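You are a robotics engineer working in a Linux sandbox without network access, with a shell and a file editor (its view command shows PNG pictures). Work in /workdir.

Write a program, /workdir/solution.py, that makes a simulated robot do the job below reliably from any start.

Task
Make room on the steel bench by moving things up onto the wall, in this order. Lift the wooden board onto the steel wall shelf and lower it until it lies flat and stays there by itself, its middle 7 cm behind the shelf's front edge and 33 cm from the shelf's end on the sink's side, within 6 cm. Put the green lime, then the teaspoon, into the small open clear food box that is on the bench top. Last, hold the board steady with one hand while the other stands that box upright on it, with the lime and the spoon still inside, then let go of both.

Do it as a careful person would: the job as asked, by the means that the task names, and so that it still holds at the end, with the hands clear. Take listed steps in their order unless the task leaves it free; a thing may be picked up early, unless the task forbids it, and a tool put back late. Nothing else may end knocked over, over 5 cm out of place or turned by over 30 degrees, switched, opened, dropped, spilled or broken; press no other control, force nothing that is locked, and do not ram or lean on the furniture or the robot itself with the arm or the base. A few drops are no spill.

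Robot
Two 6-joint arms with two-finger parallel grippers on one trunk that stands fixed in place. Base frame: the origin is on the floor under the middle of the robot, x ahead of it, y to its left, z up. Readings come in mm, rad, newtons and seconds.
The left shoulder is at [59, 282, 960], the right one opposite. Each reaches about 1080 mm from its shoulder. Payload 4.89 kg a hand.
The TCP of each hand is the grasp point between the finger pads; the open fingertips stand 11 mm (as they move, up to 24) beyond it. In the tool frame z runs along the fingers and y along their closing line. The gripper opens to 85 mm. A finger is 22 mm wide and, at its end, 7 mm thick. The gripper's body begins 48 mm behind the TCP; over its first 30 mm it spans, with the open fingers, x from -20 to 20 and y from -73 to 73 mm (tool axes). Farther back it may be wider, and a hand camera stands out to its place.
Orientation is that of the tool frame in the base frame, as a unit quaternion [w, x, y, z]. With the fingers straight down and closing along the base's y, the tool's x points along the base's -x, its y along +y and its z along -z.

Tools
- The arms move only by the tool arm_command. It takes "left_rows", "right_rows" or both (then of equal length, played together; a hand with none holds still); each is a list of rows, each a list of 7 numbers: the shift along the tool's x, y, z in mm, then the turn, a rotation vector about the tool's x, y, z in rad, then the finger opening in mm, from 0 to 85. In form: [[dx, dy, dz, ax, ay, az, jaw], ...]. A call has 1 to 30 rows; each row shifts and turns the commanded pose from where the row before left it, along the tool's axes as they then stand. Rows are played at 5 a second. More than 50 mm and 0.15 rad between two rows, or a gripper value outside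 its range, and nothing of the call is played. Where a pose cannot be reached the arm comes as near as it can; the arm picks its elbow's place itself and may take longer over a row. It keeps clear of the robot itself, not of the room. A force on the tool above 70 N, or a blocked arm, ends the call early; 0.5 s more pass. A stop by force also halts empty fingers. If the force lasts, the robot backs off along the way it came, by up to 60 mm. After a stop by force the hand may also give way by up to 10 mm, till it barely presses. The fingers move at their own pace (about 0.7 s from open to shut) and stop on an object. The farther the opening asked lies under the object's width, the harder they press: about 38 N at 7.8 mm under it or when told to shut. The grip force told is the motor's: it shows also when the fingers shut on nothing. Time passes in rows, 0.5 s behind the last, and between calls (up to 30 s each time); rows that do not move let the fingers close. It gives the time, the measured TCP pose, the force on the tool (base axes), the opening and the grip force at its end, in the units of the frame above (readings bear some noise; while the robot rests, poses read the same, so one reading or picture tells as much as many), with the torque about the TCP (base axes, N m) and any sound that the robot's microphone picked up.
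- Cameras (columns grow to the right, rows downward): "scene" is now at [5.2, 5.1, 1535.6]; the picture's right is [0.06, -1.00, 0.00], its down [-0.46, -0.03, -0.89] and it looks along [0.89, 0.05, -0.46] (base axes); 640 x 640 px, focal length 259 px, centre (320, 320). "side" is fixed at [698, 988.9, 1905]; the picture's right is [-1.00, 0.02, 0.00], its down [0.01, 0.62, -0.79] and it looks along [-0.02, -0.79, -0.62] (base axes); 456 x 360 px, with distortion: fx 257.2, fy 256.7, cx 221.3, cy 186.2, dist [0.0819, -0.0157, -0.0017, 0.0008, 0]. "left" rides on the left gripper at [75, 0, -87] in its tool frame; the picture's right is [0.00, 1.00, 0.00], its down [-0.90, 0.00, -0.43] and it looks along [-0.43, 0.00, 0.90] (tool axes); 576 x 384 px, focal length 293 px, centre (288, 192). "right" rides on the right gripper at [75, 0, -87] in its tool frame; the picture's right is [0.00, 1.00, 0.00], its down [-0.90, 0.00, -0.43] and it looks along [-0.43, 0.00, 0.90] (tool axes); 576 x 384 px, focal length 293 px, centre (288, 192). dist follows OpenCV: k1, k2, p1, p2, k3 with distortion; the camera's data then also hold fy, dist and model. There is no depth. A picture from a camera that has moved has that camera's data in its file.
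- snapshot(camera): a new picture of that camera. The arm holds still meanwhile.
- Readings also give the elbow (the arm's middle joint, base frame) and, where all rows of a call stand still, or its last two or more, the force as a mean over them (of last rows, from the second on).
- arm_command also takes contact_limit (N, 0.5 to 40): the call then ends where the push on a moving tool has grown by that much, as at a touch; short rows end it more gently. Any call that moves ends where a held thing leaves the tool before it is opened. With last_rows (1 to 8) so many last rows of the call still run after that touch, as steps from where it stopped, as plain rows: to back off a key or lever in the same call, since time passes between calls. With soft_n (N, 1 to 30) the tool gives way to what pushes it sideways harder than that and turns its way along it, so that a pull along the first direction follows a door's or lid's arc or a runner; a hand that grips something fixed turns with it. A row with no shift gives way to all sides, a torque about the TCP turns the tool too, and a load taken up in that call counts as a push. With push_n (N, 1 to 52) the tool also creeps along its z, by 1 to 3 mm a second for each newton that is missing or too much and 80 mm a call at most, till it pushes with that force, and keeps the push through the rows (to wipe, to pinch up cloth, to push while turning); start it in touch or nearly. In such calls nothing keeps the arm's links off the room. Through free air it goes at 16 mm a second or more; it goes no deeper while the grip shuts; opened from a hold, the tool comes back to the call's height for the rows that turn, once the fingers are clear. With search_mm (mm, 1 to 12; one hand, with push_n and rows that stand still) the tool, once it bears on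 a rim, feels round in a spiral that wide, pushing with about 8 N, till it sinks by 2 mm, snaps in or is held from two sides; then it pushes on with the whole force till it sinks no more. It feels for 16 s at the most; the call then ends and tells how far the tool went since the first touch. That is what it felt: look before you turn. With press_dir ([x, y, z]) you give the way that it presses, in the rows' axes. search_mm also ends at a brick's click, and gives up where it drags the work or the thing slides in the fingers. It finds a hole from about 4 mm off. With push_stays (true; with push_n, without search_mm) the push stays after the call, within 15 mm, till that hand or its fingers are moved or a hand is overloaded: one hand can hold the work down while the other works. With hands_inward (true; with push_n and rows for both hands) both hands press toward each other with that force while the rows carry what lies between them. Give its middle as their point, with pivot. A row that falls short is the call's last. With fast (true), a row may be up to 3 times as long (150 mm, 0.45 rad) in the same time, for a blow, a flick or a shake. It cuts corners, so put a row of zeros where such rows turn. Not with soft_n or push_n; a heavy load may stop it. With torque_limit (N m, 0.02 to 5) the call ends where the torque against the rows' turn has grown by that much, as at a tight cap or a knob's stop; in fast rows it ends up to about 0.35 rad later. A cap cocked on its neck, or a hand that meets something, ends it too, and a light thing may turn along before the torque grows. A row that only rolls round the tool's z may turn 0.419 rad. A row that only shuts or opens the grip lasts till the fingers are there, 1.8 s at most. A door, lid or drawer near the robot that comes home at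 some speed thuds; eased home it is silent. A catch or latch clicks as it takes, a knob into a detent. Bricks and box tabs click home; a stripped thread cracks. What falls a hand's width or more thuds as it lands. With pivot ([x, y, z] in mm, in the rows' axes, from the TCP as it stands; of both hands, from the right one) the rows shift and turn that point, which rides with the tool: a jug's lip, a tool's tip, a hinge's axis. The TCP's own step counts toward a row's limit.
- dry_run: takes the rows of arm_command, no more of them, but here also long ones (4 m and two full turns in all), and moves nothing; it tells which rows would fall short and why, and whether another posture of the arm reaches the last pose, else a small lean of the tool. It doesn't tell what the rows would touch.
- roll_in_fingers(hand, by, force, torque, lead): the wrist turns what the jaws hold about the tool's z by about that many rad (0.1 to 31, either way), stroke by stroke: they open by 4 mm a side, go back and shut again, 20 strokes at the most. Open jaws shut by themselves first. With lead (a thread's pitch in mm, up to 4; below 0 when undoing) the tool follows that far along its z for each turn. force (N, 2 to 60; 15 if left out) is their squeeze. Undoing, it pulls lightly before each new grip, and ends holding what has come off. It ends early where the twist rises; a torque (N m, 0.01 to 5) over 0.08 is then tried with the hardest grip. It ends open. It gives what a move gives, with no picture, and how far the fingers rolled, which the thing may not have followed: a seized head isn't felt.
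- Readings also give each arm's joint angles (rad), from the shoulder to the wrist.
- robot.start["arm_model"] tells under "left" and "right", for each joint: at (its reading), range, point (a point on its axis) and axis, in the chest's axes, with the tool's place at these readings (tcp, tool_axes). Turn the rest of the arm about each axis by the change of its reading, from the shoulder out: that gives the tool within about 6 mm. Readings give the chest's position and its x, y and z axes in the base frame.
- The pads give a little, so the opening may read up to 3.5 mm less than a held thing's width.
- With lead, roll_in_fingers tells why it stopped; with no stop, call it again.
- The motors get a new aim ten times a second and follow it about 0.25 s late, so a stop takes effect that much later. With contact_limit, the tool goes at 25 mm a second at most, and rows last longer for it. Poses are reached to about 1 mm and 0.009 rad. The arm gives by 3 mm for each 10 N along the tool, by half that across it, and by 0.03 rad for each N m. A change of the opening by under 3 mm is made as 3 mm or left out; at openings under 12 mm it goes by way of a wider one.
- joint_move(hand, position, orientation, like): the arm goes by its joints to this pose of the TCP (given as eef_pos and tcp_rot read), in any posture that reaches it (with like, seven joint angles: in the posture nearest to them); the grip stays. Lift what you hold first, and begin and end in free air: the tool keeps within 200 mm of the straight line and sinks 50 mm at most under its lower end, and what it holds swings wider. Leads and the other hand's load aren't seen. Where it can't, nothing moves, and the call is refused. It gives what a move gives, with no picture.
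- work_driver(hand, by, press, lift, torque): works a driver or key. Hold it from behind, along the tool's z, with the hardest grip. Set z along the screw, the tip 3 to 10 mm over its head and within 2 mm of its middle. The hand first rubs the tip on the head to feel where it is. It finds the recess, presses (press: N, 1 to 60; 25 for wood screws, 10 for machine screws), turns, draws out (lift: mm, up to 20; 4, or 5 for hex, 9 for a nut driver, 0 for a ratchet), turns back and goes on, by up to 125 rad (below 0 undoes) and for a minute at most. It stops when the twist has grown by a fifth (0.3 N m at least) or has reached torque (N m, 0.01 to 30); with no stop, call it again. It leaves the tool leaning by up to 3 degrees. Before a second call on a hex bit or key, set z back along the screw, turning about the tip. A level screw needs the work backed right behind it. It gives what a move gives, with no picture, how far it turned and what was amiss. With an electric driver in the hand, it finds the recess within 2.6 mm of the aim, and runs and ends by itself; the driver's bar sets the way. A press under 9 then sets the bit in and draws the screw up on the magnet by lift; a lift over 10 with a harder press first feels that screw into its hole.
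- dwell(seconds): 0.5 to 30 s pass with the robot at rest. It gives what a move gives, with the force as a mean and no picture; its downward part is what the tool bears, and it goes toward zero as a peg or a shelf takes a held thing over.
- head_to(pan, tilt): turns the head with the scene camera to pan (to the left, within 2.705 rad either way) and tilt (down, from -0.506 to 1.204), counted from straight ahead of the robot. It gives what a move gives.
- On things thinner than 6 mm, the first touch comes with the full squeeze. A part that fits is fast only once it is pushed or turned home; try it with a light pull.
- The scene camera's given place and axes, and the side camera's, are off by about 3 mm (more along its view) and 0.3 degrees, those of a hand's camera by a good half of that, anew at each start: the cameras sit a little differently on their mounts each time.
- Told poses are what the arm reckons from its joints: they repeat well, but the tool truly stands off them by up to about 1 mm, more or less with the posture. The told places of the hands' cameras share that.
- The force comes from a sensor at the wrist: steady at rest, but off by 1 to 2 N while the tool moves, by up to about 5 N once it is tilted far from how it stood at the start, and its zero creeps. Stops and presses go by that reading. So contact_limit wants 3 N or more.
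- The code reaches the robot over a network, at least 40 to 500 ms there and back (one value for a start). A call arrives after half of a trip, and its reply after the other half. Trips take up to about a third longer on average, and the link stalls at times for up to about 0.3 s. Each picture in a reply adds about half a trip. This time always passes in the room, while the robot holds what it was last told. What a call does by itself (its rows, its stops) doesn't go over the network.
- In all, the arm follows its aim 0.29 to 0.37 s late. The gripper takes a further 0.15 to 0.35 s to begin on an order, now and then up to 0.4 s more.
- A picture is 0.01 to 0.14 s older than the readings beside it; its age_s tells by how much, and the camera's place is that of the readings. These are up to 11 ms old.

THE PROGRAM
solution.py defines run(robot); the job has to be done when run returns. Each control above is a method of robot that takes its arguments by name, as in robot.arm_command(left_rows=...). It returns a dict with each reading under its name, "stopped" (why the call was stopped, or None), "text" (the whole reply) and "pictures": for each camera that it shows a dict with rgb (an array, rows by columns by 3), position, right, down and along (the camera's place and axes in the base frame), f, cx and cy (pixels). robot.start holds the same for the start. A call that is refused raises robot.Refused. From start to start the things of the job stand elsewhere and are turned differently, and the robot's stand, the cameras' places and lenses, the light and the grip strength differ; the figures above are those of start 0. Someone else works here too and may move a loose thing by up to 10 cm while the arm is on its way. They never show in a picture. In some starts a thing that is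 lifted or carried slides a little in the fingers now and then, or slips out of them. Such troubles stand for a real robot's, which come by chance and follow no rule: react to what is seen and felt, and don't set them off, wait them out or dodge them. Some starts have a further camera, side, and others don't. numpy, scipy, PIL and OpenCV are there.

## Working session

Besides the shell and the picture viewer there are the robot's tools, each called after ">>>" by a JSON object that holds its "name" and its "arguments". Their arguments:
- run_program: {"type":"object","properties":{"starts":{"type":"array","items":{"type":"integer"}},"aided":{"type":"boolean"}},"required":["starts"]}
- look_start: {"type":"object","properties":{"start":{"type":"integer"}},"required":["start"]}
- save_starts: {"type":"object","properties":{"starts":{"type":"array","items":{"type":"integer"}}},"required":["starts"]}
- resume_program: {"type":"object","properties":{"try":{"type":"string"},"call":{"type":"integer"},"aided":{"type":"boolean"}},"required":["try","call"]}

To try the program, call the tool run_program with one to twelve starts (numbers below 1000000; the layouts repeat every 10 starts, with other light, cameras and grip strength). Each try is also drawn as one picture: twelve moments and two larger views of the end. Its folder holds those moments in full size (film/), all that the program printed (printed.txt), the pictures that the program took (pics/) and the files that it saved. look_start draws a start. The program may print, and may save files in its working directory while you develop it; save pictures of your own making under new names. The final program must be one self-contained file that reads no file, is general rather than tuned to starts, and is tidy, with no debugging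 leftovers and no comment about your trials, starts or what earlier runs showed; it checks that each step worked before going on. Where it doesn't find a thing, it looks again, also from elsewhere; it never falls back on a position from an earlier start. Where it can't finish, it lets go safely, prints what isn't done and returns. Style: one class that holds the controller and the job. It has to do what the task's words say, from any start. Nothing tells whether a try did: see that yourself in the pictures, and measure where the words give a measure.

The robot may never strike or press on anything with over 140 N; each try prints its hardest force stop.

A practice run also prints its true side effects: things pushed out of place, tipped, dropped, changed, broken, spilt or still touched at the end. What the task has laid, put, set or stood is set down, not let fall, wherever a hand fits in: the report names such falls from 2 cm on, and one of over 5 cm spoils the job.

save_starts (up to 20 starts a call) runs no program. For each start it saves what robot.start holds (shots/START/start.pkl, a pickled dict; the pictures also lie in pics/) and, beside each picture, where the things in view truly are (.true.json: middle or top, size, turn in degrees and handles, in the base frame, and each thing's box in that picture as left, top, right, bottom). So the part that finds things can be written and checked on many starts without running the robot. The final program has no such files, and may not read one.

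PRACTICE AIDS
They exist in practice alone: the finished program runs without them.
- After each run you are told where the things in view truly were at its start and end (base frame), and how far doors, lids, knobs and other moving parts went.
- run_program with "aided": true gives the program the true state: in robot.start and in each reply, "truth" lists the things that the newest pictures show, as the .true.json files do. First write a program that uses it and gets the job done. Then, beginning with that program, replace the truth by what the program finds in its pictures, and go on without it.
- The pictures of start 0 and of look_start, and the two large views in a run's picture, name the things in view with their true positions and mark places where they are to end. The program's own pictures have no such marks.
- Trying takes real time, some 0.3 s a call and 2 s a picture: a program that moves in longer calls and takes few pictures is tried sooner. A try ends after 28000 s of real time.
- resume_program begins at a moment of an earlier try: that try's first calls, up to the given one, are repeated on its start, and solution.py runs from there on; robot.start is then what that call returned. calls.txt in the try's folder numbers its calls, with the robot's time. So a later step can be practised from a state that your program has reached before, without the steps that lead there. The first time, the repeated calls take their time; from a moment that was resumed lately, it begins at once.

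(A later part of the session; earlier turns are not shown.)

>>> {"name": "run_program", "arguments": {"starts": [420,421,422,423,424,425,426,427,428,429], "aided": false}}

```text
start 420: the program ran to its end; ended at 742 s after 230 calls; force stops 0; side effects: none; picture: runs/028_start420/film.png
truly, at the start (base frame, mm): wooden board middle [660.0, -167.0, 911.0], turned 180.0 degrees; wall shelf top top [996.0, 20.0, 1410.0], turned -90.0 degrees; lime middle [663.0, -390.0, 923.0], turned -137.0 degrees; food box middle [675.0, 69.0, 930.0], turned -30.0 degrees; teaspoon middle [651.0, 523.0, 907.0], turned -11.0 degrees; board top [660.0, -167.0, 922.0], turned 180.0 degrees; blender speed dial middle [805.0, 470.0, 985.0], turned to 0.0 degrees (shut 0.0, open 120.0); blender lid middle [898.0, 470.0, 1262.0], turned -90.0 degrees; blender jug middle [898.0, 445.0, 1153.0], turned -90.0 degrees
truly, at the end (base frame, mm): wooden board middle [916.0, -148.0, 1421.0], turned -179.0 degrees; wall shelf top top [996.0, 20.0, 1410.0], turned -90.0 degrees; lime middle [882.0, -164.0, 1460.0], turned -91.0 degrees; food box middle [857.0, -162.0, 1462.0], turned 1.0 degrees; teaspoon middle [853.0, -143.0, 1462.0], turned -170.0 degrees; board top [916.0, -148.0, 1432.0], turned -179.0 degrees
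truly, parts that move: blender speed dial turns from 0 (shut) to 120 (open) degrees: 0 at the start, 0 to 0 on the way, 0 at the end; blender drive turns from 0 (shut) to 180 (open) degrees: -0 at the start, -0 to -0 on the way, -0 at the end
Done.

start 421: the program ran to its end; ended at 737 s after 233 calls; force stops 0; side effects: none; picture: runs/028_start421/film.png
truly, at the start (base frame, mm): wooden board middle [410.0, -117.0, 911.0], turned 180.0 degrees; wall shelf top top [746.0, 70.0, 1410.0], turned -90.0 degrees; lime middle [407.0, -376.0, 923.0], turned -113.0 degrees; food box middle [470.0, 118.0, 930.0], turned 136.0 degrees; teaspoon middle [421.0, 521.0, 907.0], turned -24.0 degrees; board top [410.0, -117.0, 922.0], turned 180.0 degrees; blender lid middle [648.0, 520.0, 1262.0], turned -90.0 degrees; blender jug middle [648.0, 495.0, 1153.0], turned -90.0 degrees; chilli jar middle [698.0, 260.0, 1460.0], turned -69.0 degrees; paprika jar middle [698.0, 330.0, 1460.0], turned -76.0 degrees; pestle middle [675.0, 174.0, 994.0], turned -94.0 degrees; oregano jar middle [698.0, 400.0, 1460.0], turned -83.0 degrees; blender drive middle [648.0, 520.0, 1046.0], turned to -0.0 degrees (shut 0.0, open 180.0); lid middle [698.0, 260.0, 1504.0], turned -69.0 degrees; lid middle [698.0, 330.0, 1504.0], turned -76.0 degrees; blender speed dial middle [555.0, 520.0, 985.0], turned to 0.0 degrees (shut 0.0, open 120.0)
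truly, at the end (base frame, mm): wooden board middle [668.0, -99.0, 1421.0], turned 179.0 degrees; wall shelf top top [746.0, 70.0, 1410.0], turned -90.0 degrees; lime middle [606.0, -102.0, 1459.0], turned -112.0 degrees; food box middle [631.0, -115.0, 1462.0], turned 155.0 degrees; teaspoon middle [637.0, -116.0, 1469.0], turned -25.0 degrees; board top [668.0, -99.0, 1432.0], turned 179.0 degrees; blender lid middle [648.0, 520.0, 1262.0], turned -90.0 degrees; blender jug middle [648.0, 495.0, 1153.0], turned -90.0 degrees; blender speed dial middle [555.0, 520.0, 985.0], turned to 0.0 degrees (shut 0.0, open 120.0); blender middle [648.0, 520.0, 975.0], turned -90.0 degrees; cumin jar middle [698.0, 470.0, 1460.0], turned -90.0 degrees; oregano jar middle [698.0, 400.0, 1460.0], turned -83.0 degrees; lid middle [698.0, 470.0, 1504.0], turned -90.0 degrees; paprika jar middle [698.0, 330.0, 1460.0], turned -76.0 degrees; lid middle [698.0, 400.0, 1504.0], turned -83.0 degrees
truly, parts that move: blender drive turns from 0 (shut) to 180 (open) degrees: -0 at the start, -0 to -0 on the way, -0 at the end; blender speed dial turns from 0 (shut) to 120 (open) degrees: 0 at the start, 0 to 0 on the way, 0 at the end
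Done.

start 422: the program ran to its end; ended at 1122 s after 329 calls; force stops 0; side effects: none; picture: runs/028_start422/film.png
truly, at the start (base frame, mm): wooden board middle [360.0, -117.0, 911.0], turned 180.0 degrees; wall shelf top top [696.0, 70.0, 1410.0], turned -90.0 degrees; lime middle [547.0, -421.0, 923.0], turned -88.0 degrees; food box middle [332.0, 157.0, 930.0], turned 75.0 degrees; teaspoon middle [406.0, 460.0, 907.0], turned -75.0 degrees; board top [360.0, -117.0, 922.0], turned 180.0 degrees; blender lid middle [598.0, 520.0, 1262.0], turned -90.0 degrees; blender jug middle [598.0, 495.0, 1153.0], turned -90.0 degrees; chilli jar middle [648.0, 260.0, 1460.0], turned -69.0 degrees; paprika jar middle [648.0, 330.0, 1460.0], turned -76.0 degrees; pestle middle [625.0, 174.0, 994.0], turned -94.0 degrees; blender speed dial middle [505.0, 520.0, 985.0], turned to 0.0 degrees (shut 0.0, open 120.0); oregano jar middle [648.0, 400.0, 1460.0], turned -83.0 degrees; lid middle [648.0, 260.0, 1504.0], turned -69.0 degrees; lid middle [648.0, 330.0, 1504.0], turned -76.0 degrees; cumin jar middle [648.0, 470.0, 1460.0], turned -90.0 degrees
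truly, at the end (base frame, mm): wooden board middle [618.0, -91.0, 1421.0], turned -180.0 degrees; wall shelf top top [696.0, 70.0, 1410.0], turned -90.0 degrees; lime middle [561.0, -100.0, 1459.0], turned 57.0 degrees; food box middle [582.0, -106.0, 1462.0], turned 158.0 degrees; teaspoon middle [584.0, -116.0, 1470.0], turned -25.0 degrees; board top [618.0, -91.0, 1432.0], turned -180.0 degrees; blender lid middle [598.0, 520.0, 1262.0], turned -90.0 degrees; blender jug middle [598.0, 495.0, 1153.0], turned -90.0 degrees; blender speed dial middle [505.0, 520.0, 985.0], turned to 0.0 degrees (shut 0.0, open 120.0); blender middle [598.0, 520.0, 975.0], turned -90.0 degrees; cumin jar middle [648.0, 470.0, 1460.0], turned -90.0 degrees; oregano jar middle [648.0, 400.0, 1460.0], turned -83.0 degrees; lid middle [648.0, 470.0, 1504.0], turned -90.0 degrees; paprika jar middle [648.0, 330.0, 1460.0], turned -76.0 degrees; lid middle [648.0, 400.0, 1504.0], turned -83.0 degrees; lid middle [648.0, 330.0, 1504.0], turned -76.0 degrees
truly, parts that move: blender speed dial turns from 0 (shut) to 120 (open) degrees: 0 at the start, 0 to 0 on the way, 0 at the end; blender drive turns from 0 (shut) to 180 (open) degrees: -0 at the start, -0 to -0 on the way, -0 at the end
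Done.

start 423: the program ran to its end; ended at 814 s after 262 calls; force stops 0; side effects: none; picture: runs/028_start423/film.png
truly, at the start (base frame, mm): wooden board middle [410.0, -67.0, 911.0], turned 180.0 degrees; wall shelf top top [746.0, 120.0, 1410.0], turned -90.0 degrees; lime middle [386.0, -347.0, 923.0], turned -73.0 degrees; food box middle [339.0, 427.0, 930.0], turned -80.0 degrees; teaspoon middle [508.0, 358.0, 907.0], turned 81.0 degrees; board top [410.0, -67.0, 922.0], turned 180.0 degrees; chilli jar middle [698.0, 310.0, 1460.0], turned -69.0 degrees; pestle middle [675.0, 224.0, 994.0], turned -94.0 degrees; paprika jar middle [698.0, 380.0, 1460.0], turned -76.0 degrees; blender lid middle [648.0, 570.0, 1262.0], turned -90.0 degrees; blender jug middle [648.0, 545.0, 1153.0], turned -90.0 degrees; lid middle [698.0, 310.0, 1504.0], turned -69.0 degrees; oregano jar middle [698.0, 450.0, 1460.0], turned -83.0 degrees; mortar middle [672.0, 190.0, 945.0], turned -120.0 degrees; lid middle [698.0, 380.0, 1504.0], turned -76.0 degrees; blender drive middle [648.0, 570.0, 1046.0], turned to -0.0 degrees (shut 0.0, open 180.0)
truly, at the end (base frame, mm): wooden board middle [671.0, -47.0, 1421.0], turned -177.0 degrees; wall shelf top top [746.0, 120.0, 1410.0], turned -90.0 degrees; lime middle [613.0, -63.0, 1459.0], turned 83.0 degrees; food box middle [636.0, -63.0, 1462.0], turned 3.0 degrees; teaspoon middle [643.0, -67.0, 1469.0], turned 9.0 degrees; board top [671.0, -47.0, 1432.0], turned -177.0 degrees; blender lid middle [648.0, 570.0, 1262.0], turned -90.0 degrees; blender jug middle [648.0, 545.0, 1153.0], turned -90.0 degrees; blender speed dial middle [555.0, 570.0, 985.0], turned to 0.0 degrees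 (shut 0.0, open 120.0); blender middle [648.0, 570.0, 975.0], turned -90.0 degrees; cumin jar middle [698.0, 520.0, 1460.0], turned -90.0 degrees; oregano jar middle [698.0, 450.0, 1460.0], turned -83.0 degrees; paprika jar middle [698.0, 380.0, 1460.0], turned -76.0 degrees; lid middle [698.0, 520.0, 1504.0], turned -90.0 degrees; lid middle [698.0, 450.0, 1504.0], turned -83.0 degrees; chilli jar middle [698.0, 310.0, 1460.0], turned -69.0 degrees
truly, parts that move: blender drive turns from 0 (shut) to 180 (open) degrees: -0 at the start, -0 to -0 on the way, -0 at the end; blender speed dial turns from 0 (shut) to 120 (open) degrees: 0 at the start, 0 to 0 on the way, 0 at the end
Done.

start 424: the program ran to its end; ended at 783 s after 249 calls; force stops 0; side effects: none; picture: runs/028_start424/film.png
truly, at the start (base frame, mm): wooden board middle [410.0, -117.0, 911.0], turned 180.0 degrees; wall shelf top top [746.0, 70.0, 1410.0], turned -90.0 degrees; lime middle [560.0, -446.0, 923.0], turned -57.0 degrees; food box middle [557.0, 372.0, 930.0], turned -177.0 degrees; teaspoon middle [481.0, 157.0, 907.0], turned -129.0 degrees; board top [410.0, -117.0, 922.0], turned 180.0 degrees; blender lid middle [648.0, 520.0, 1262.0], turned -90.0 degrees; blender jug middle [648.0, 495.0, 1153.0], turned -90.0 degrees; chilli jar middle [698.0, 260.0, 1460.0], turned -69.0 degrees; paprika jar middle [698.0, 330.0, 1460.0], turned -76.0 degrees; pestle middle [675.0, 174.0, 994.0], turned -94.0 degrees; oregano jar middle [698.0, 400.0, 1460.0], turned -83.0 degrees; blender drive middle [648.0, 520.0, 1046.0], turned to -0.0 degrees (shut 0.0, open 180.0); lid middle [698.0, 260.0, 1504.0], turned -69.0 degrees; lid middle [698.0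, 330.0, 1504.0], turned -76.0 degrees; blender speed dial middle [555.0, 520.0, 985.0], turned to 0.0 degrees (shut 0.0, open 120.0)
truly, at the end (base frame, mm): wooden board middle [668.0, -96.0, 1421.0], turned -180.0 degrees; wall shelf top top [746.0, 70.0, 1410.0], turned -90.0 degrees; lime middle [606.0, -99.0, 1459.0], turned 63.0 degrees; food box middle [626.0, -111.0, 1462.0], turned 156.0 degrees; teaspoon middle [627.0, -111.0, 1472.0], turned -31.0 degrees; board top [668.0, -96.0, 1432.0], turned -180.0 degrees; blender lid middle [648.0, 520.0, 1262.0], turned -90.0 degrees; blender jug middle [648.0, 495.0, 1153.0], turned -90.0 degrees; blender speed dial middle [555.0, 520.0, 985.0], turned to 0.0 degrees (shut 0.0, open 120.0); blender middle [648.0, 520.0, 975.0], turned -90.0 degrees; cumin jar middle [698.0, 470.0, 1460.0], turned -90.0 degrees; oregano jar middle [698.0, 400.0, 1460.0], turned -83.0 degrees; lid middle [698.0, 470.0, 1504.0], turned -90.0 degrees; paprika jar middle [698.0, 330.0, 1460.0], turned -76.0 degrees; lid middle [698.0, 400.0, 1504.0], turned -83.0 degrees
truly, parts that move: blender drive turns from 0 (shut) to 180 (open) degrees: -0 at the start, -0 to -0 on the way, -0 at the end; blender speed dial turns from 0 (shut) to 120 (open) degrees: 0 at the start, 0 to 0 on the way, 0 at the end
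Done.

start 425: the program ran to its end; ended at 789 s after 259 calls; force stops 0; side effects: none; picture: runs/028_start425/film.png
truly, at the start (base frame, mm): wooden board middle [410.0, -117.0, 911.0], turned 180.0 degrees; wall shelf top top [746.0, 70.0, 1410.0], turned -90.0 degrees; lime middle [331.0, -505.0, 923.0], turned 79.0 degrees; food box middle [464.0, 240.0, 930.0], turned 16.0 degrees; teaspoon middle [646.0, 355.0, 907.0], turned 35.0 degrees; board top [410.0, -117.0, 922.0], turned 180.0 degrees; blender lid middle [648.0, 520.0, 1262.0], turned -90.0 degrees; blender jug middle [648.0, 495.0, 1153.0], turned -90.0 degrees; chilli jar middle [698.0, 260.0, 1460.0], turned -69.0 degrees; paprika jar middle [698.0, 330.0, 1460.0], turned -76.0 degrees; pestle middle [675.0, 174.0, 994.0], turned -94.0 degrees; oregano jar middle [698.0, 400.0, 1460.0], turned -83.0 degrees; blender drive middle [648.0, 520.0, 1046.0], turned to -0.0 degrees (shut 0.0, open 180.0); lid middle [698.0, 260.0, 1504.0], turned -69.0 degrees; lid middle [698.0, 330.0, 1504.0], turned -76.0 degrees; blender speed dial middle [555.0, 520.0, 985.0], turned to 0.0 degrees (shut 0.0, open 120.0)
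truly, at the end (base frame, mm): wooden board middle [670.0, -100.0, 1421.0], turned 180.0 degrees; wall shelf top top [746.0, 70.0, 1410.0], turned -90.0 degrees; lime middle [612.0, -100.0, 1459.0], turned -130.0 degrees; food box middle [637.0, -114.0, 1462.0], turned -25.0 degrees; teaspoon middle [637.0, -111.0, 1471.0], turned -24.0 degrees; board top [670.0, -100.0, 1432.0], turned 180.0 degrees; blender lid middle [648.0, 520.0, 1262.0], turned -90.0 degrees; blender jug middle [648.0, 495.0, 1153.0], turned -90.0 degrees; blender speed dial middle [555.0, 520.0, 985.0], turned to 0.0 degrees (shut 0.0, open 120.0); blender middle [648.0, 520.0, 975.0], turned -90.0 degrees; cumin jar middle [698.0, 470.0, 1460.0], turned -90.0 degrees; oregano jar middle [698.0, 400.0, 1460.0], turned -83.0 degrees; lid middle [698.0, 470.0, 1504.0], turned -90.0 degrees; paprika jar middle [698.0, 330.0, 1460.0], turned -76.0 degrees; lid middle [698.0, 400.0, 1504.0], turned -83.0 degrees
truly, parts that move: blender drive turns from 0 (shut) to 180 (open) degrees: -0 at the start, -0 to -0 on the way, -0 at the end; blender speed dial turns from 0 (shut) to 120 (open) degrees: 0 at the start, 0 to 0 on the way, 0 at the end
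Done.

start 426: the program ran to its end; ended at 859 s after 260 calls; force stops 0; side effects: none; picture: runs/028_start426/film.png
truly, at the start (base frame, mm): wooden board middle [510.0, -117.0, 911.0], turned 180.0 degrees; wall shelf top top [846.0, 70.0, 1410.0], turned -90.0 degrees; lime middle [498.0, -439.0, 923.0], turned 140.0 degrees; food box middle [475.0, 281.0, 930.0], turned 64.0 degrees; teaspoon middle [515.0, 486.0, 907.0], turned 11.0 degrees; board top [510.0, -117.0, 922.0], turned 180.0 degrees; blender lid middle [748.0, 520.0, 1262.0], turned -90.0 degrees; blender jug middle [748.0, 495.0, 1153.0], turned -90.0 degrees; chilli jar middle [798.0, 260.0, 1460.0], turned -69.0 degrees; paprika jar middle [798.0, 330.0, 1460.0], turned -76.0 degrees; blender speed dial middle [655.0, 520.0, 985.0], turned to 0.0 degrees (shut 0.0, open 120.0); pestle middle [775.0, 174.0, 994.0], turned -94.0 degrees; oregano jar middle [798.0, 400.0, 1460.0], turned -83.0 degrees; lid middle [798.0, 260.0, 1504.0], turned -69.0 degrees; lid middle [798.0, 330.0, 1504.0], turned -76.0 degrees; cumin jar middle [798.0, 470.0, 1460.0], turned -90.0 degrees
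truly, at the end (base frame, mm): wooden board middle [770.0, -91.0, 1421.0], turned -179.0 degrees; wall shelf top top [846.0, 70.0, 1410.0], turned -90.0 degrees; lime middle [713.0, -112.0, 1459.0], turned -91.0 degrees; food box middle [736.0, -109.0, 1462.0], turned -179.0 degrees; teaspoon middle [742.0, -108.0, 1470.0], turned 2.0 degrees; board top [770.0, -91.0, 1432.0], turned -179.0 degrees; blender lid middle [748.0, 520.0, 1262.0], turned -90.0 degrees; blender speed dial middle [655.0, 520.0, 985.0], turned to 0.0 degrees (shut 0.0, open 120.0); blender jug middle [748.0, 495.0, 1153.0], turned -90.0 degrees
truly, parts that move: blender speed dial turns from 0 (shut) to 120 (open) degrees: 0 at the start, 0 to 0 on the way, 0 at the end; blender drive turns from 0 (shut) to 180 (open) degrees: -0 at the start, -0 to -0 on the way, -0 at the end
Done.

start 427: the program ran to its end; ended at 881 s after 257 calls; force stops 0; side effects: none; picture: runs/028_start427/film.png
truly, at the start (base frame, mm): wooden board middle [410.0, -117.0, 911.0], turned 180.0 degrees; wall shelf top top [746.0, 70.0, 1410.0], turned -90.0 degrees; lime middle [566.0, -315.0, 923.0], turned -45.0 degrees; food box middle [476.0, 176.0, 930.0], turned 179.0 degrees; teaspoon middle [490.0, 471.0, 907.0], turned -135.0 degrees; board top [410.0, -117.0, 922.0], turned 180.0 degrees; blender lid middle [648.0, 520.0, 1262.0], turned -90.0 degrees; blender jug middle [648.0, 495.0, 1153.0], turned -90.0 degrees; chilli jar middle [698.0, 260.0, 1460.0], turned -69.0 degrees; paprika jar middle [698.0, 330.0, 1460.0], turned -76.0 degrees; pestle middle [675.0, 174.0, 994.0], turned -94.0 degrees; oregano jar middle [698.0, 400.0, 1460.0], turned -83.0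 degrees; blender drive middle [648.0, 520.0, 1046.0], turned to -0.0 degrees (shut 0.0, open 180.0); lid middle [698.0, 260.0, 1504.0], turned -69.0 degrees; lid middle [698.0, 330.0, 1504.0], turned -76.0 degrees; blender speed dial middle [555.0, 520.0, 985.0], turned to 0.0 degrees (shut 0.0, open 120.0)
truly, at the end (base frame, mm): wooden board middle [670.0, -103.0, 1421.0], turned 180.0 degrees; wall shelf top top [746.0, 70.0, 1410.0], turned -90.0 degrees; lime middle [615.0, -110.0, 1459.0], turned 57.0 degrees; food box middle [635.0, -119.0, 1462.0], turned 157.0 degrees; teaspoon middle [629.0, -138.0, 1464.0], turned -17.0 degrees; board top [670.0, -103.0, 1432.0], turned 180.0 degrees; blender lid middle [648.0, 520.0, 1262.0], turned -90.0 degrees; blender jug middle [648.0, 495.0, 1153.0], turned -90.0 degrees; blender speed dial middle [555.0, 520.0, 985.0], turned to 0.0 degrees (shut 0.0, open 120.0); blender middle [648.0, 520.0, 975.0], turned -90.0 degrees; cumin jar middle [698.0, 470.0, 1460.0], turned -90.0 degrees; oregano jar middle [698.0, 400.0, 1460.0], turned -83.0 degrees; lid middle [698.0, 470.0, 1504.0], turned -90.0 degrees; paprika jar middle [698.0, 330.0, 1460.0], turned -76.0 degrees; lid middle [698.0, 400.0, 1504.0], turned -83.0 degrees
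truly, parts that move: blender drive turns from 0 (shut) to 180 (open) degrees: -0 at the start, -0 to -0 on the way, -0 at the end; blender speed dial turns from 0 (shut) to 120 (open) degrees: 0 at the start, 0 to 0 on the way, 0 at the end
Done.

start 428: the program ran to its end; ended at 837 s after 257 calls; force stops 0; side effects: none; picture: runs/028_start428/film.png
truly, at the start (base frame, mm): wooden board middle [460.0, -117.0, 911.0], turned 180.0 degrees; wall shelf top top [796.0, 70.0, 1410.0], turned -90.0 degrees; lime middle [448.0, -447.0, 923.0], turned -2.0 degrees; food box middle [467.0, 367.0, 930.0], turned -146.0 degrees; teaspoon middle [693.0, 327.0, 907.0], turned 26.0 degrees; board top [460.0, -117.0, 922.0], turned 180.0 degrees; blender lid middle [698.0, 520.0, 1262.0], turned -90.0 degrees; blender jug middle [698.0, 495.0, 1153.0], turned -90.0 degrees; chilli jar middle [748.0, 260.0, 1460.0], turned -69.0 degrees; paprika jar middle [748.0, 330.0, 1460.0], turned -76.0 degrees; pestle middle [725.0, 174.0, 994.0], turned -94.0 degrees; oregano jar middle [748.0, 400.0, 1460.0], turned -83.0 degrees; blender drive middle [698.0, 520.0, 1046.0], turned to -0.0 degrees (shut 0.0, open 180.0); blender speed dial middle [605.0, 520.0, 985.0], turned to 0.0 degrees (shut 0.0, open 120.0); lid middle [748.0, 260.0, 1504.0], turned -69.0 degrees; lid middle [748.0, 330.0, 1504.0], turned -76.0 degrees
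truly, at the end (base frame, mm): wooden board middle [720.0, -96.0, 1421.0], turned -178.0 degrees; wall shelf top top [796.0, 70.0, 1410.0], turned -90.0 degrees; lime middle [664.0, -101.0, 1459.0], turned 81.0 degrees; food box middle [685.0, -115.0, 1462.0], turned 160.0 degrees; teaspoon middle [687.0, -115.0, 1470.0], turned -18.0 degrees; board top [720.0, -96.0, 1432.0], turned -178.0 degrees; blender lid middle [698.0, 520.0, 1262.0], turned -90.0 degrees; blender speed dial middle [605.0, 520.0, 985.0], turned to 0.0 degrees (shut 0.0, open 120.0); blender jug middle [698.0, 495.0, 1153.0], turned -90.0 degrees; blender middle [698.0, 520.0, 975.0], turned -90.0 degrees; cumin jar middle [748.0, 470.0, 1460.0], turned -90.0 degrees
truly, parts that move: blender drive turns from 0 (shut) to 180 (open) degrees: -0 at the start, -0 to -0 on the way, -0 at the end; blender speed dial turns from 0 (shut) to 120 (open) degrees: 0 at the start, 0 to 0 on the way, 0 at the end
Done.

start 429: the program ran to its end; ended at 1340 s after 416 calls; force stops 0; side effects: none; picture: runs/028_start429/film.png
truly, at the start (base frame, mm): wooden board middle [610.0, -217.0, 911.0], turned 180.0 degrees; wall shelf top top [946.0, -30.0, 1410.0], turned -90.0 degrees; lime middle [856.0, -431.0, 923.0], turned 59.0 degrees; food box middle [626.0, 183.0, 930.0], turned 37.0 degrees; teaspoon middle [614.0, 433.0, 907.0], turned 53.0 degrees; board top [610.0, -217.0, 922.0], turned 180.0 degrees; blender lid middle [848.0, 420.0, 1262.0], turned -90.0 degrees; blender speed dial middle [755.0, 420.0, 985.0], turned to 0.0 degrees (shut 0.0, open 120.0); blender jug middle [848.0, 395.0, 1153.0], turned -90.0 degrees; blender drive middle [848.0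, 420.0, 1046.0], turned to -0.0 degrees (shut 0.0, open 180.0); blender middle [848.0, 420.0, 975.0], turned -90.0 degrees; oregano jar middle [898.0, 300.0, 1460.0], turned -83.0 degrees; paprika jar middle [898.0, 230.0, 1460.0], turned -76.0 degrees
truly, at the end (base frame, mm): wooden board middle [857.0, -179.0, 1421.0], turned -172.0 degrees; wall shelf top top [946.0, -30.0, 1410.0], turned -90.0 degrees; lime middle [806.0, -192.0, 1459.0], turned 85.0 degrees; food box middle [827.0, -199.0, 1462.0], turned -15.0 degrees; teaspoon middle [830.0, -202.0, 1471.0], turned -13.0 degrees; board top [857.0, -179.0, 1432.0], turned -172.0 degrees
truly, parts that move: blender speed dial turns from 0 (shut) to 120 (open) degrees: 0 at the start, 0 to 0 on the way, 0 at the end; blender drive turns from 0 (shut) to 180 (open) degrees: -0 at the start, -0 to -0 on the way, -0 at the end
Mishap: there is no way to carry the spoon.
Mishap: there is no way to carry the spoon.
Done.
```

```bash
cd /workdir; cp solution.py dev/final_028.py; n=$(grep -n "no way to carry" runs/022_start189/log.txt | head -1 | cut -d: -f1); sed -n "$((n-22)),$((n+8))p" runs/022_start189/log.txt | grep -v " view\| match" | cut -c1-230; grep -n "plan spoon" runs/02[0-6]_start1?9/log.txt | cut -c1-220
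```

```text
take spoon
 plan spoon 168.25 left False grip [ 4.51  0.   25.76] z [ 0.15  0.   -0.99] x [-0.99  0.   -0.15] goal [627.31  -2.81 951.27  -1.05  -0.7 ] cpu 0.25
   t576.8 n15    right p[ 556.   24. 1392.] q[0.37 0.2  0.92 1.56 1.15 0.19] F[0.0, 1.9, 2.3] M[-0.4, 0.12, -0.05] w85.1 g0.1
   t584.8 n32    right p[ 356. -512. 1243.] q[-0.75 -0.45  1.65  1.2   1.57  0.  ] F[-0.1, -0.5, 0.3] M[0.12, -0.01, 0.01] w85.1 g0.0
   t587.4 n6    left p[ 359.  514. 1244.] q[-0.75 -0.44  1.65  1.21  1.57 -0.01] F[0.4, 0.4, 0.2] M[-0.08, 0.07, -0.02] w34.6 g0.1
   t591.3 n15    left p[ 619.  436. 1018.] q[-0.23  0.12  1.8   2.05  1.67  0.67] F[0.6, 0.9, 0.1] M[-0.16, 0.1, -0.04] w34.6 g0.1
   t592.5 n2    left p[ 619.  437. 1018.] q[-0.23  0.12  1.8   2.05  1.67  0.67] F[0.3, 1.0, -0.1] M[-0.16, 0.06, -0.04] w34.6 g0.1
   t595.4 n8    left p[619. 437. 973.] q[-0.23  0.17  1.88  2.16  1.67  0.67] F[0.1, 1.0, -0.1] M[-0.16, 0.03, -0.03] w34.6 g0.0
still_there spoon left
   t599.4 n7    left p[619. 437. 934.] q[-0.23  0.22  1.93  2.26  1.67  0.67] F[0.1, 1.1, -0.3] M[-0.18, 0.01, -0.06] w34.6 g0.0
still_there spoon left
feel_bench left
   t604.3 n19 SHORT stopped in row 16 (left hand): the force on the tool changed by as much as was asked; the commanded pose now lies on the row's line, as far along as the tool got  left p[619. 437. 924.] q[-0.23  0.23  1.94  2.2
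   t605.5 n2    left p[619. 437. 926.] q[-0.23  0.23  1.94  2.29  1.67  0.67] F[0.1, 0.6, -0.2] M[-0.1, 0.01, -0.05] w34.6 g0.1
close left spoon
   t608.2 n6    left p[619. 437. 926.] q[-0.23  0.23  1.94  2.29  1.67  0.67] F[0.1, 0.6, -0.1] M[-0.1, 0.03, -0.05] w6.1 g33.6
   t610.2 n6    left p[619. 437. 951.] q[-0.23  0.2   1.91  2.22  1.67  0.67] F[0.0, 1.0, -0.7] M[-0.15, 0.0, -0.07] w6.1 g33.2
carry spoon [ 627.31   -2.81 1012.27   -1.05   -0.7 ]
PRINT Mishap: there is no way to carry the spoon.
let_go
carry spoon [613.19 433.08 925.     0.91   0.  ]
   t611.5 n2    left p[619. 437. 951.] q[-0.23  0.2   1.91  2.22  1.67  0.67] F[0.1, 0.5, -0.6] M[-0.09, 0.0, -0.05] w6.1 g33.4
lower spoon [613.19 433.08 900.     0.91   0.  ]
   t613.3 n5    left p[619. 437. 934.] q[-0.23  0.22  1.93  2.27  1.67  0.67] F[0.3, 1.0, -0.4] M[-0.15, 0.04, -0.04] w6.1 g33.7
   t615.7 n9 SHORT stopped in row 9 (left hand): the force on the tool changed by as much as was asked; the commanded pose now lies on the row's line, as far along as the tool got  left p[619. 437. 926.] q[-0.23  0.23  1.94  2.29 
release left
   t618.3 n6    left p[619. 437. 926.] q[-0.23  0.23  1.94  2.29  1.67  0.67] F[0.3, 0.7, 0.5] M[-0.13, 0.06, -0.04] w17.9 g0.1
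runs/021_start169/log.txt:133: plan spoon 116.66 left False grip [-11.49   0.    25.76] z [ 0.15  0.   -0.99] x [-0.99  0.   -0.15] goal [624.76   2.82 926.73  -0.85  -0.4 ] cpu 0.28
runs/021_start169/log.txt:213: plan spoon 151.96 left False grip [ 4.51  0.   25.76] z [ 0.15  0.   -0.99] x [-0.99  0.   -0.15] goal [631.1    3.23 942.4   -1.05  -0.55] cpu 0.36
runs/021_start169/log.txt:215: plan spoon 151.96 left False grip [ 4.51  0.   25.76] z [ 0.15  0.   -0.99] x [-0.99  0.   -0.15] goal [631.1    3.23 942.4   -1.05  -0.55] cpu 0.34
runs/021_start169/log.txt:231: plan spoon 152.77 left False grip [ 4.51  0.   25.76] z [ 0.15  0.   -0.99] x [-0.99  0.   -0.15] goal [631.1    3.23 942.4   -1.05  -0.55] cpu 0.27
runs/022_start189/log.txt:133: plan spoon 116.62 left False grip [-11.49   0.    25.76] z [ 0.15  0.   -0.99] x [-0.99  0.   -0.15] goal [620.37   2.82 926.66  -0.85  -0.4 ] cpu 0.39
runs/022_start189/log.txt:231: plan spoon 168.25 left False grip [ 4.51  0.   25.76] z [ 0.15  0.   -0.99] x [-0.99  0.   -0.15] goal [627.31  -2.81 951.27  -1.05  -0.7 ] cpu 0.37
runs/022_start189/log.txt:233: plan spoon 168.25 left False grip [ 4.51  0.   25.76] z [ 0.15  0.   -0.99] x [-0.99  0.   -0.15] goal [627.31  -2.81 951.27  -1.05  -0.7 ] cpu 0.25
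runs/022_start189/log.txt:309: plan spoon 171.73 left False grip [-11.49   0.    25.76] z [ 0.15  0.   -0.99] x [-0.99  0.   -0.15] goal [629.47  -1.56 951.27  -1.05  -0.7 ] cpu 0.39
runs/022_start189/log.txt:311: plan spoon 172.35 left False grip [-11.49   0.    25.76] z [ 0.15  0.   -0.99] x [-0.99  0.   -0.15] goal [629.47  -1.56 951.27  -1.05  -0.7 ] cpu 0.38
runs/022_start189/log.txt:387: plan spoon 174.83 right False grip [-2.17  0.   26.84] z [ 0.43  0.   -0.9 ] x [-0.9   0.   -0.43] goal [626.77  -4.42 945.27  -0.85  -0.7 ] cpu 0.45
runs/022_start189/log.txt:389: plan spoon 166.75 left False grip [ 1.09  0.   26.59] z [ 0.3   0.   -0.96] x [-0.96  0.   -0.3 ] goal [627.31  -2.81 951.27  -1.05  -0.7 ] cpu 0.35
runs/023_start199/log.txt:163: plan spoon 117.27 left False grip [-11.49   0.    25.76] z [ 0.15  0.   -0.99] x [-0.99  0.   -0.15] goal [624.99   3.52 927.16  -0.85  -0.4 ] cpu 0.43
runs/023_start199/log.txt:243: plan spoon 152.37 left False grip [ 4.51  0.   25.76] z [ 0.15  0.   -0.99] x [-0.99  0.   -0.15] goal [628.23  -0.74 942.83  -1.05  -0.55] cpu 0.41
runs/023_start199/log.txt:245: plan spoon 152.37 left False grip [ 4.51  0.   25.76] z [ 0.15  0.   -0.99] x [-0.99  0.   -0.15] goal [628.23  -0.74 942.83  -1.05  -0.55] cpu 0.44
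```

```bash
cd /workdir && cmp solution.py dev/final_028.py && echo same && ls runs | grep 028 && ls runs/028_start420 && ls runs/028_start420/pics | tail -8
```

```text
same
028_start420
028_start421
028_start422
028_start423
028_start424
028_start425
028_start426
028_start427
028_start428
028_start429
calls.txt
film
film.png
pics
printed.txt
solution.py
260_right.json
260_right.png
263_right.json
263_right.png
269_right.json
269_right.png
273_right.json
273_right.png
```

```bash
cd /workdir && ls runs/028_start420/film && python - <<'E'
from PIL import Image, ImageDraw
import glob
ims=[]
for s in range(420,430):
    f=sorted(glob.glob(f'runs/028_start{s}/pics/*_right.png'))[-1]
    im=Image.open(f).convert('RGB'); ImageDraw.Draw(im).text((5,5),f'{s} {f.split("/")[-1]}',fill=(255,0,0)); ims.append(im)
W,H=ims[0].size
o=Image.new('RGB',(W*3,H*4))
for i,im in enumerate(ims): o.paste(im,((i%3)*W,(i//3)*H))
o.save('dev/end028.png')
E
for s in 420 421 422 423 424 425 426 427 428 429; do echo "== $s"; cat runs/028_start$s/printed.txt | tail -8; cmp runs/028_start$s/solution.py solution.py; done
```

```text
00_0s.png
01_21s.png
02_62s.png
03_91s.png
04_123s.png
05_187s.png
06_253s.png
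07_334s.png
08_421s.png
09_527s.png
10_705s.png
11_742s.png
== 420
Done.
== 421
Done.
== 422
Done.
== 423
Done.
== 424
Done.
== 425
Done.
== 426
Done.
== 427
Done.
== 428
Done.
== 429
Mishap: there is no way to carry the spoon.
Mishap: there is no way to carry the spoon.
Done.
```

View /workdir/dev/end028.png

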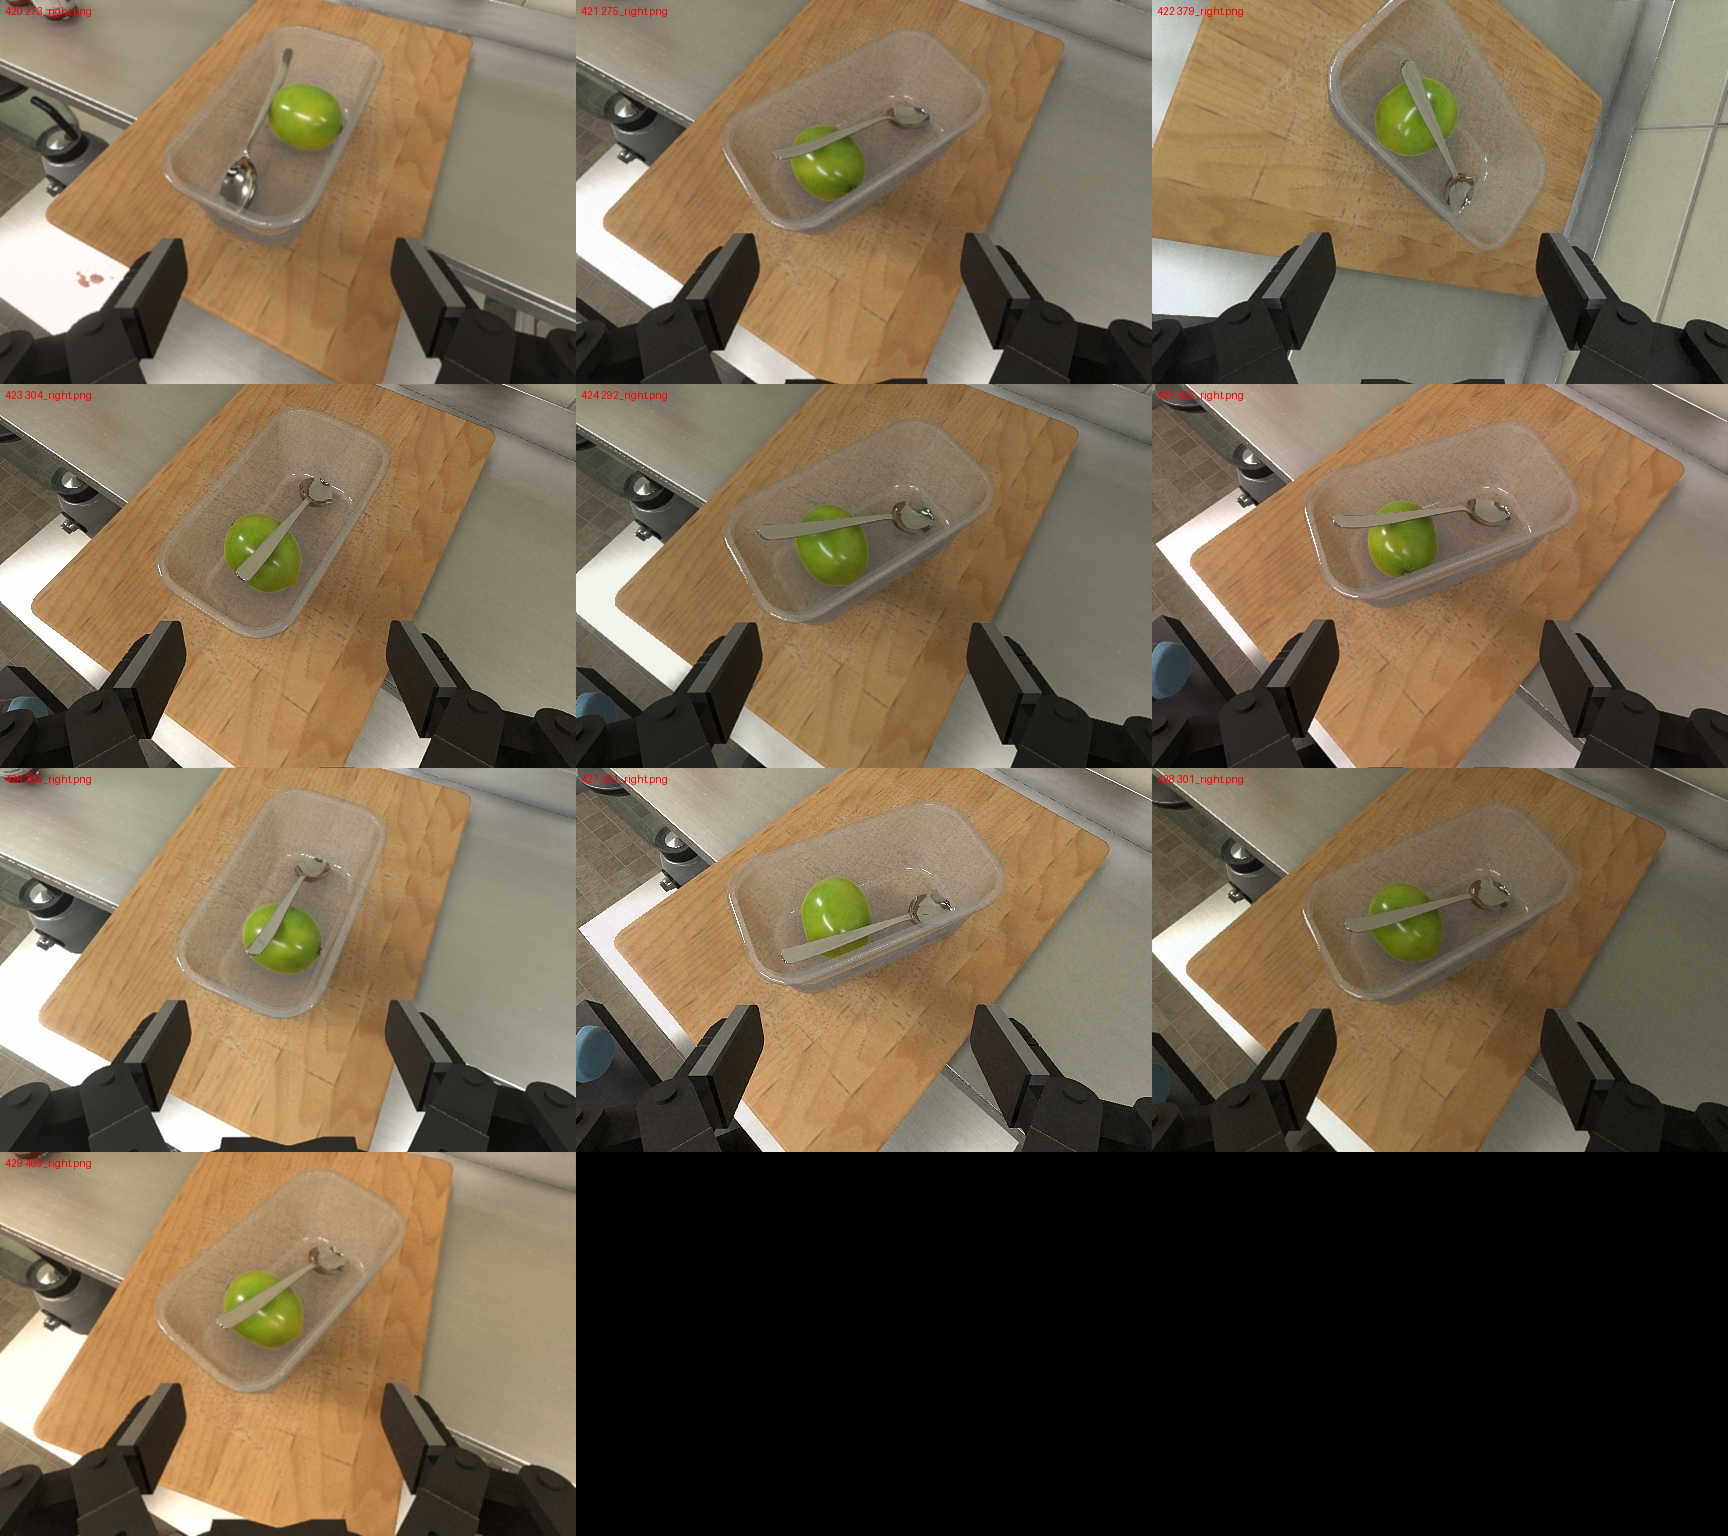

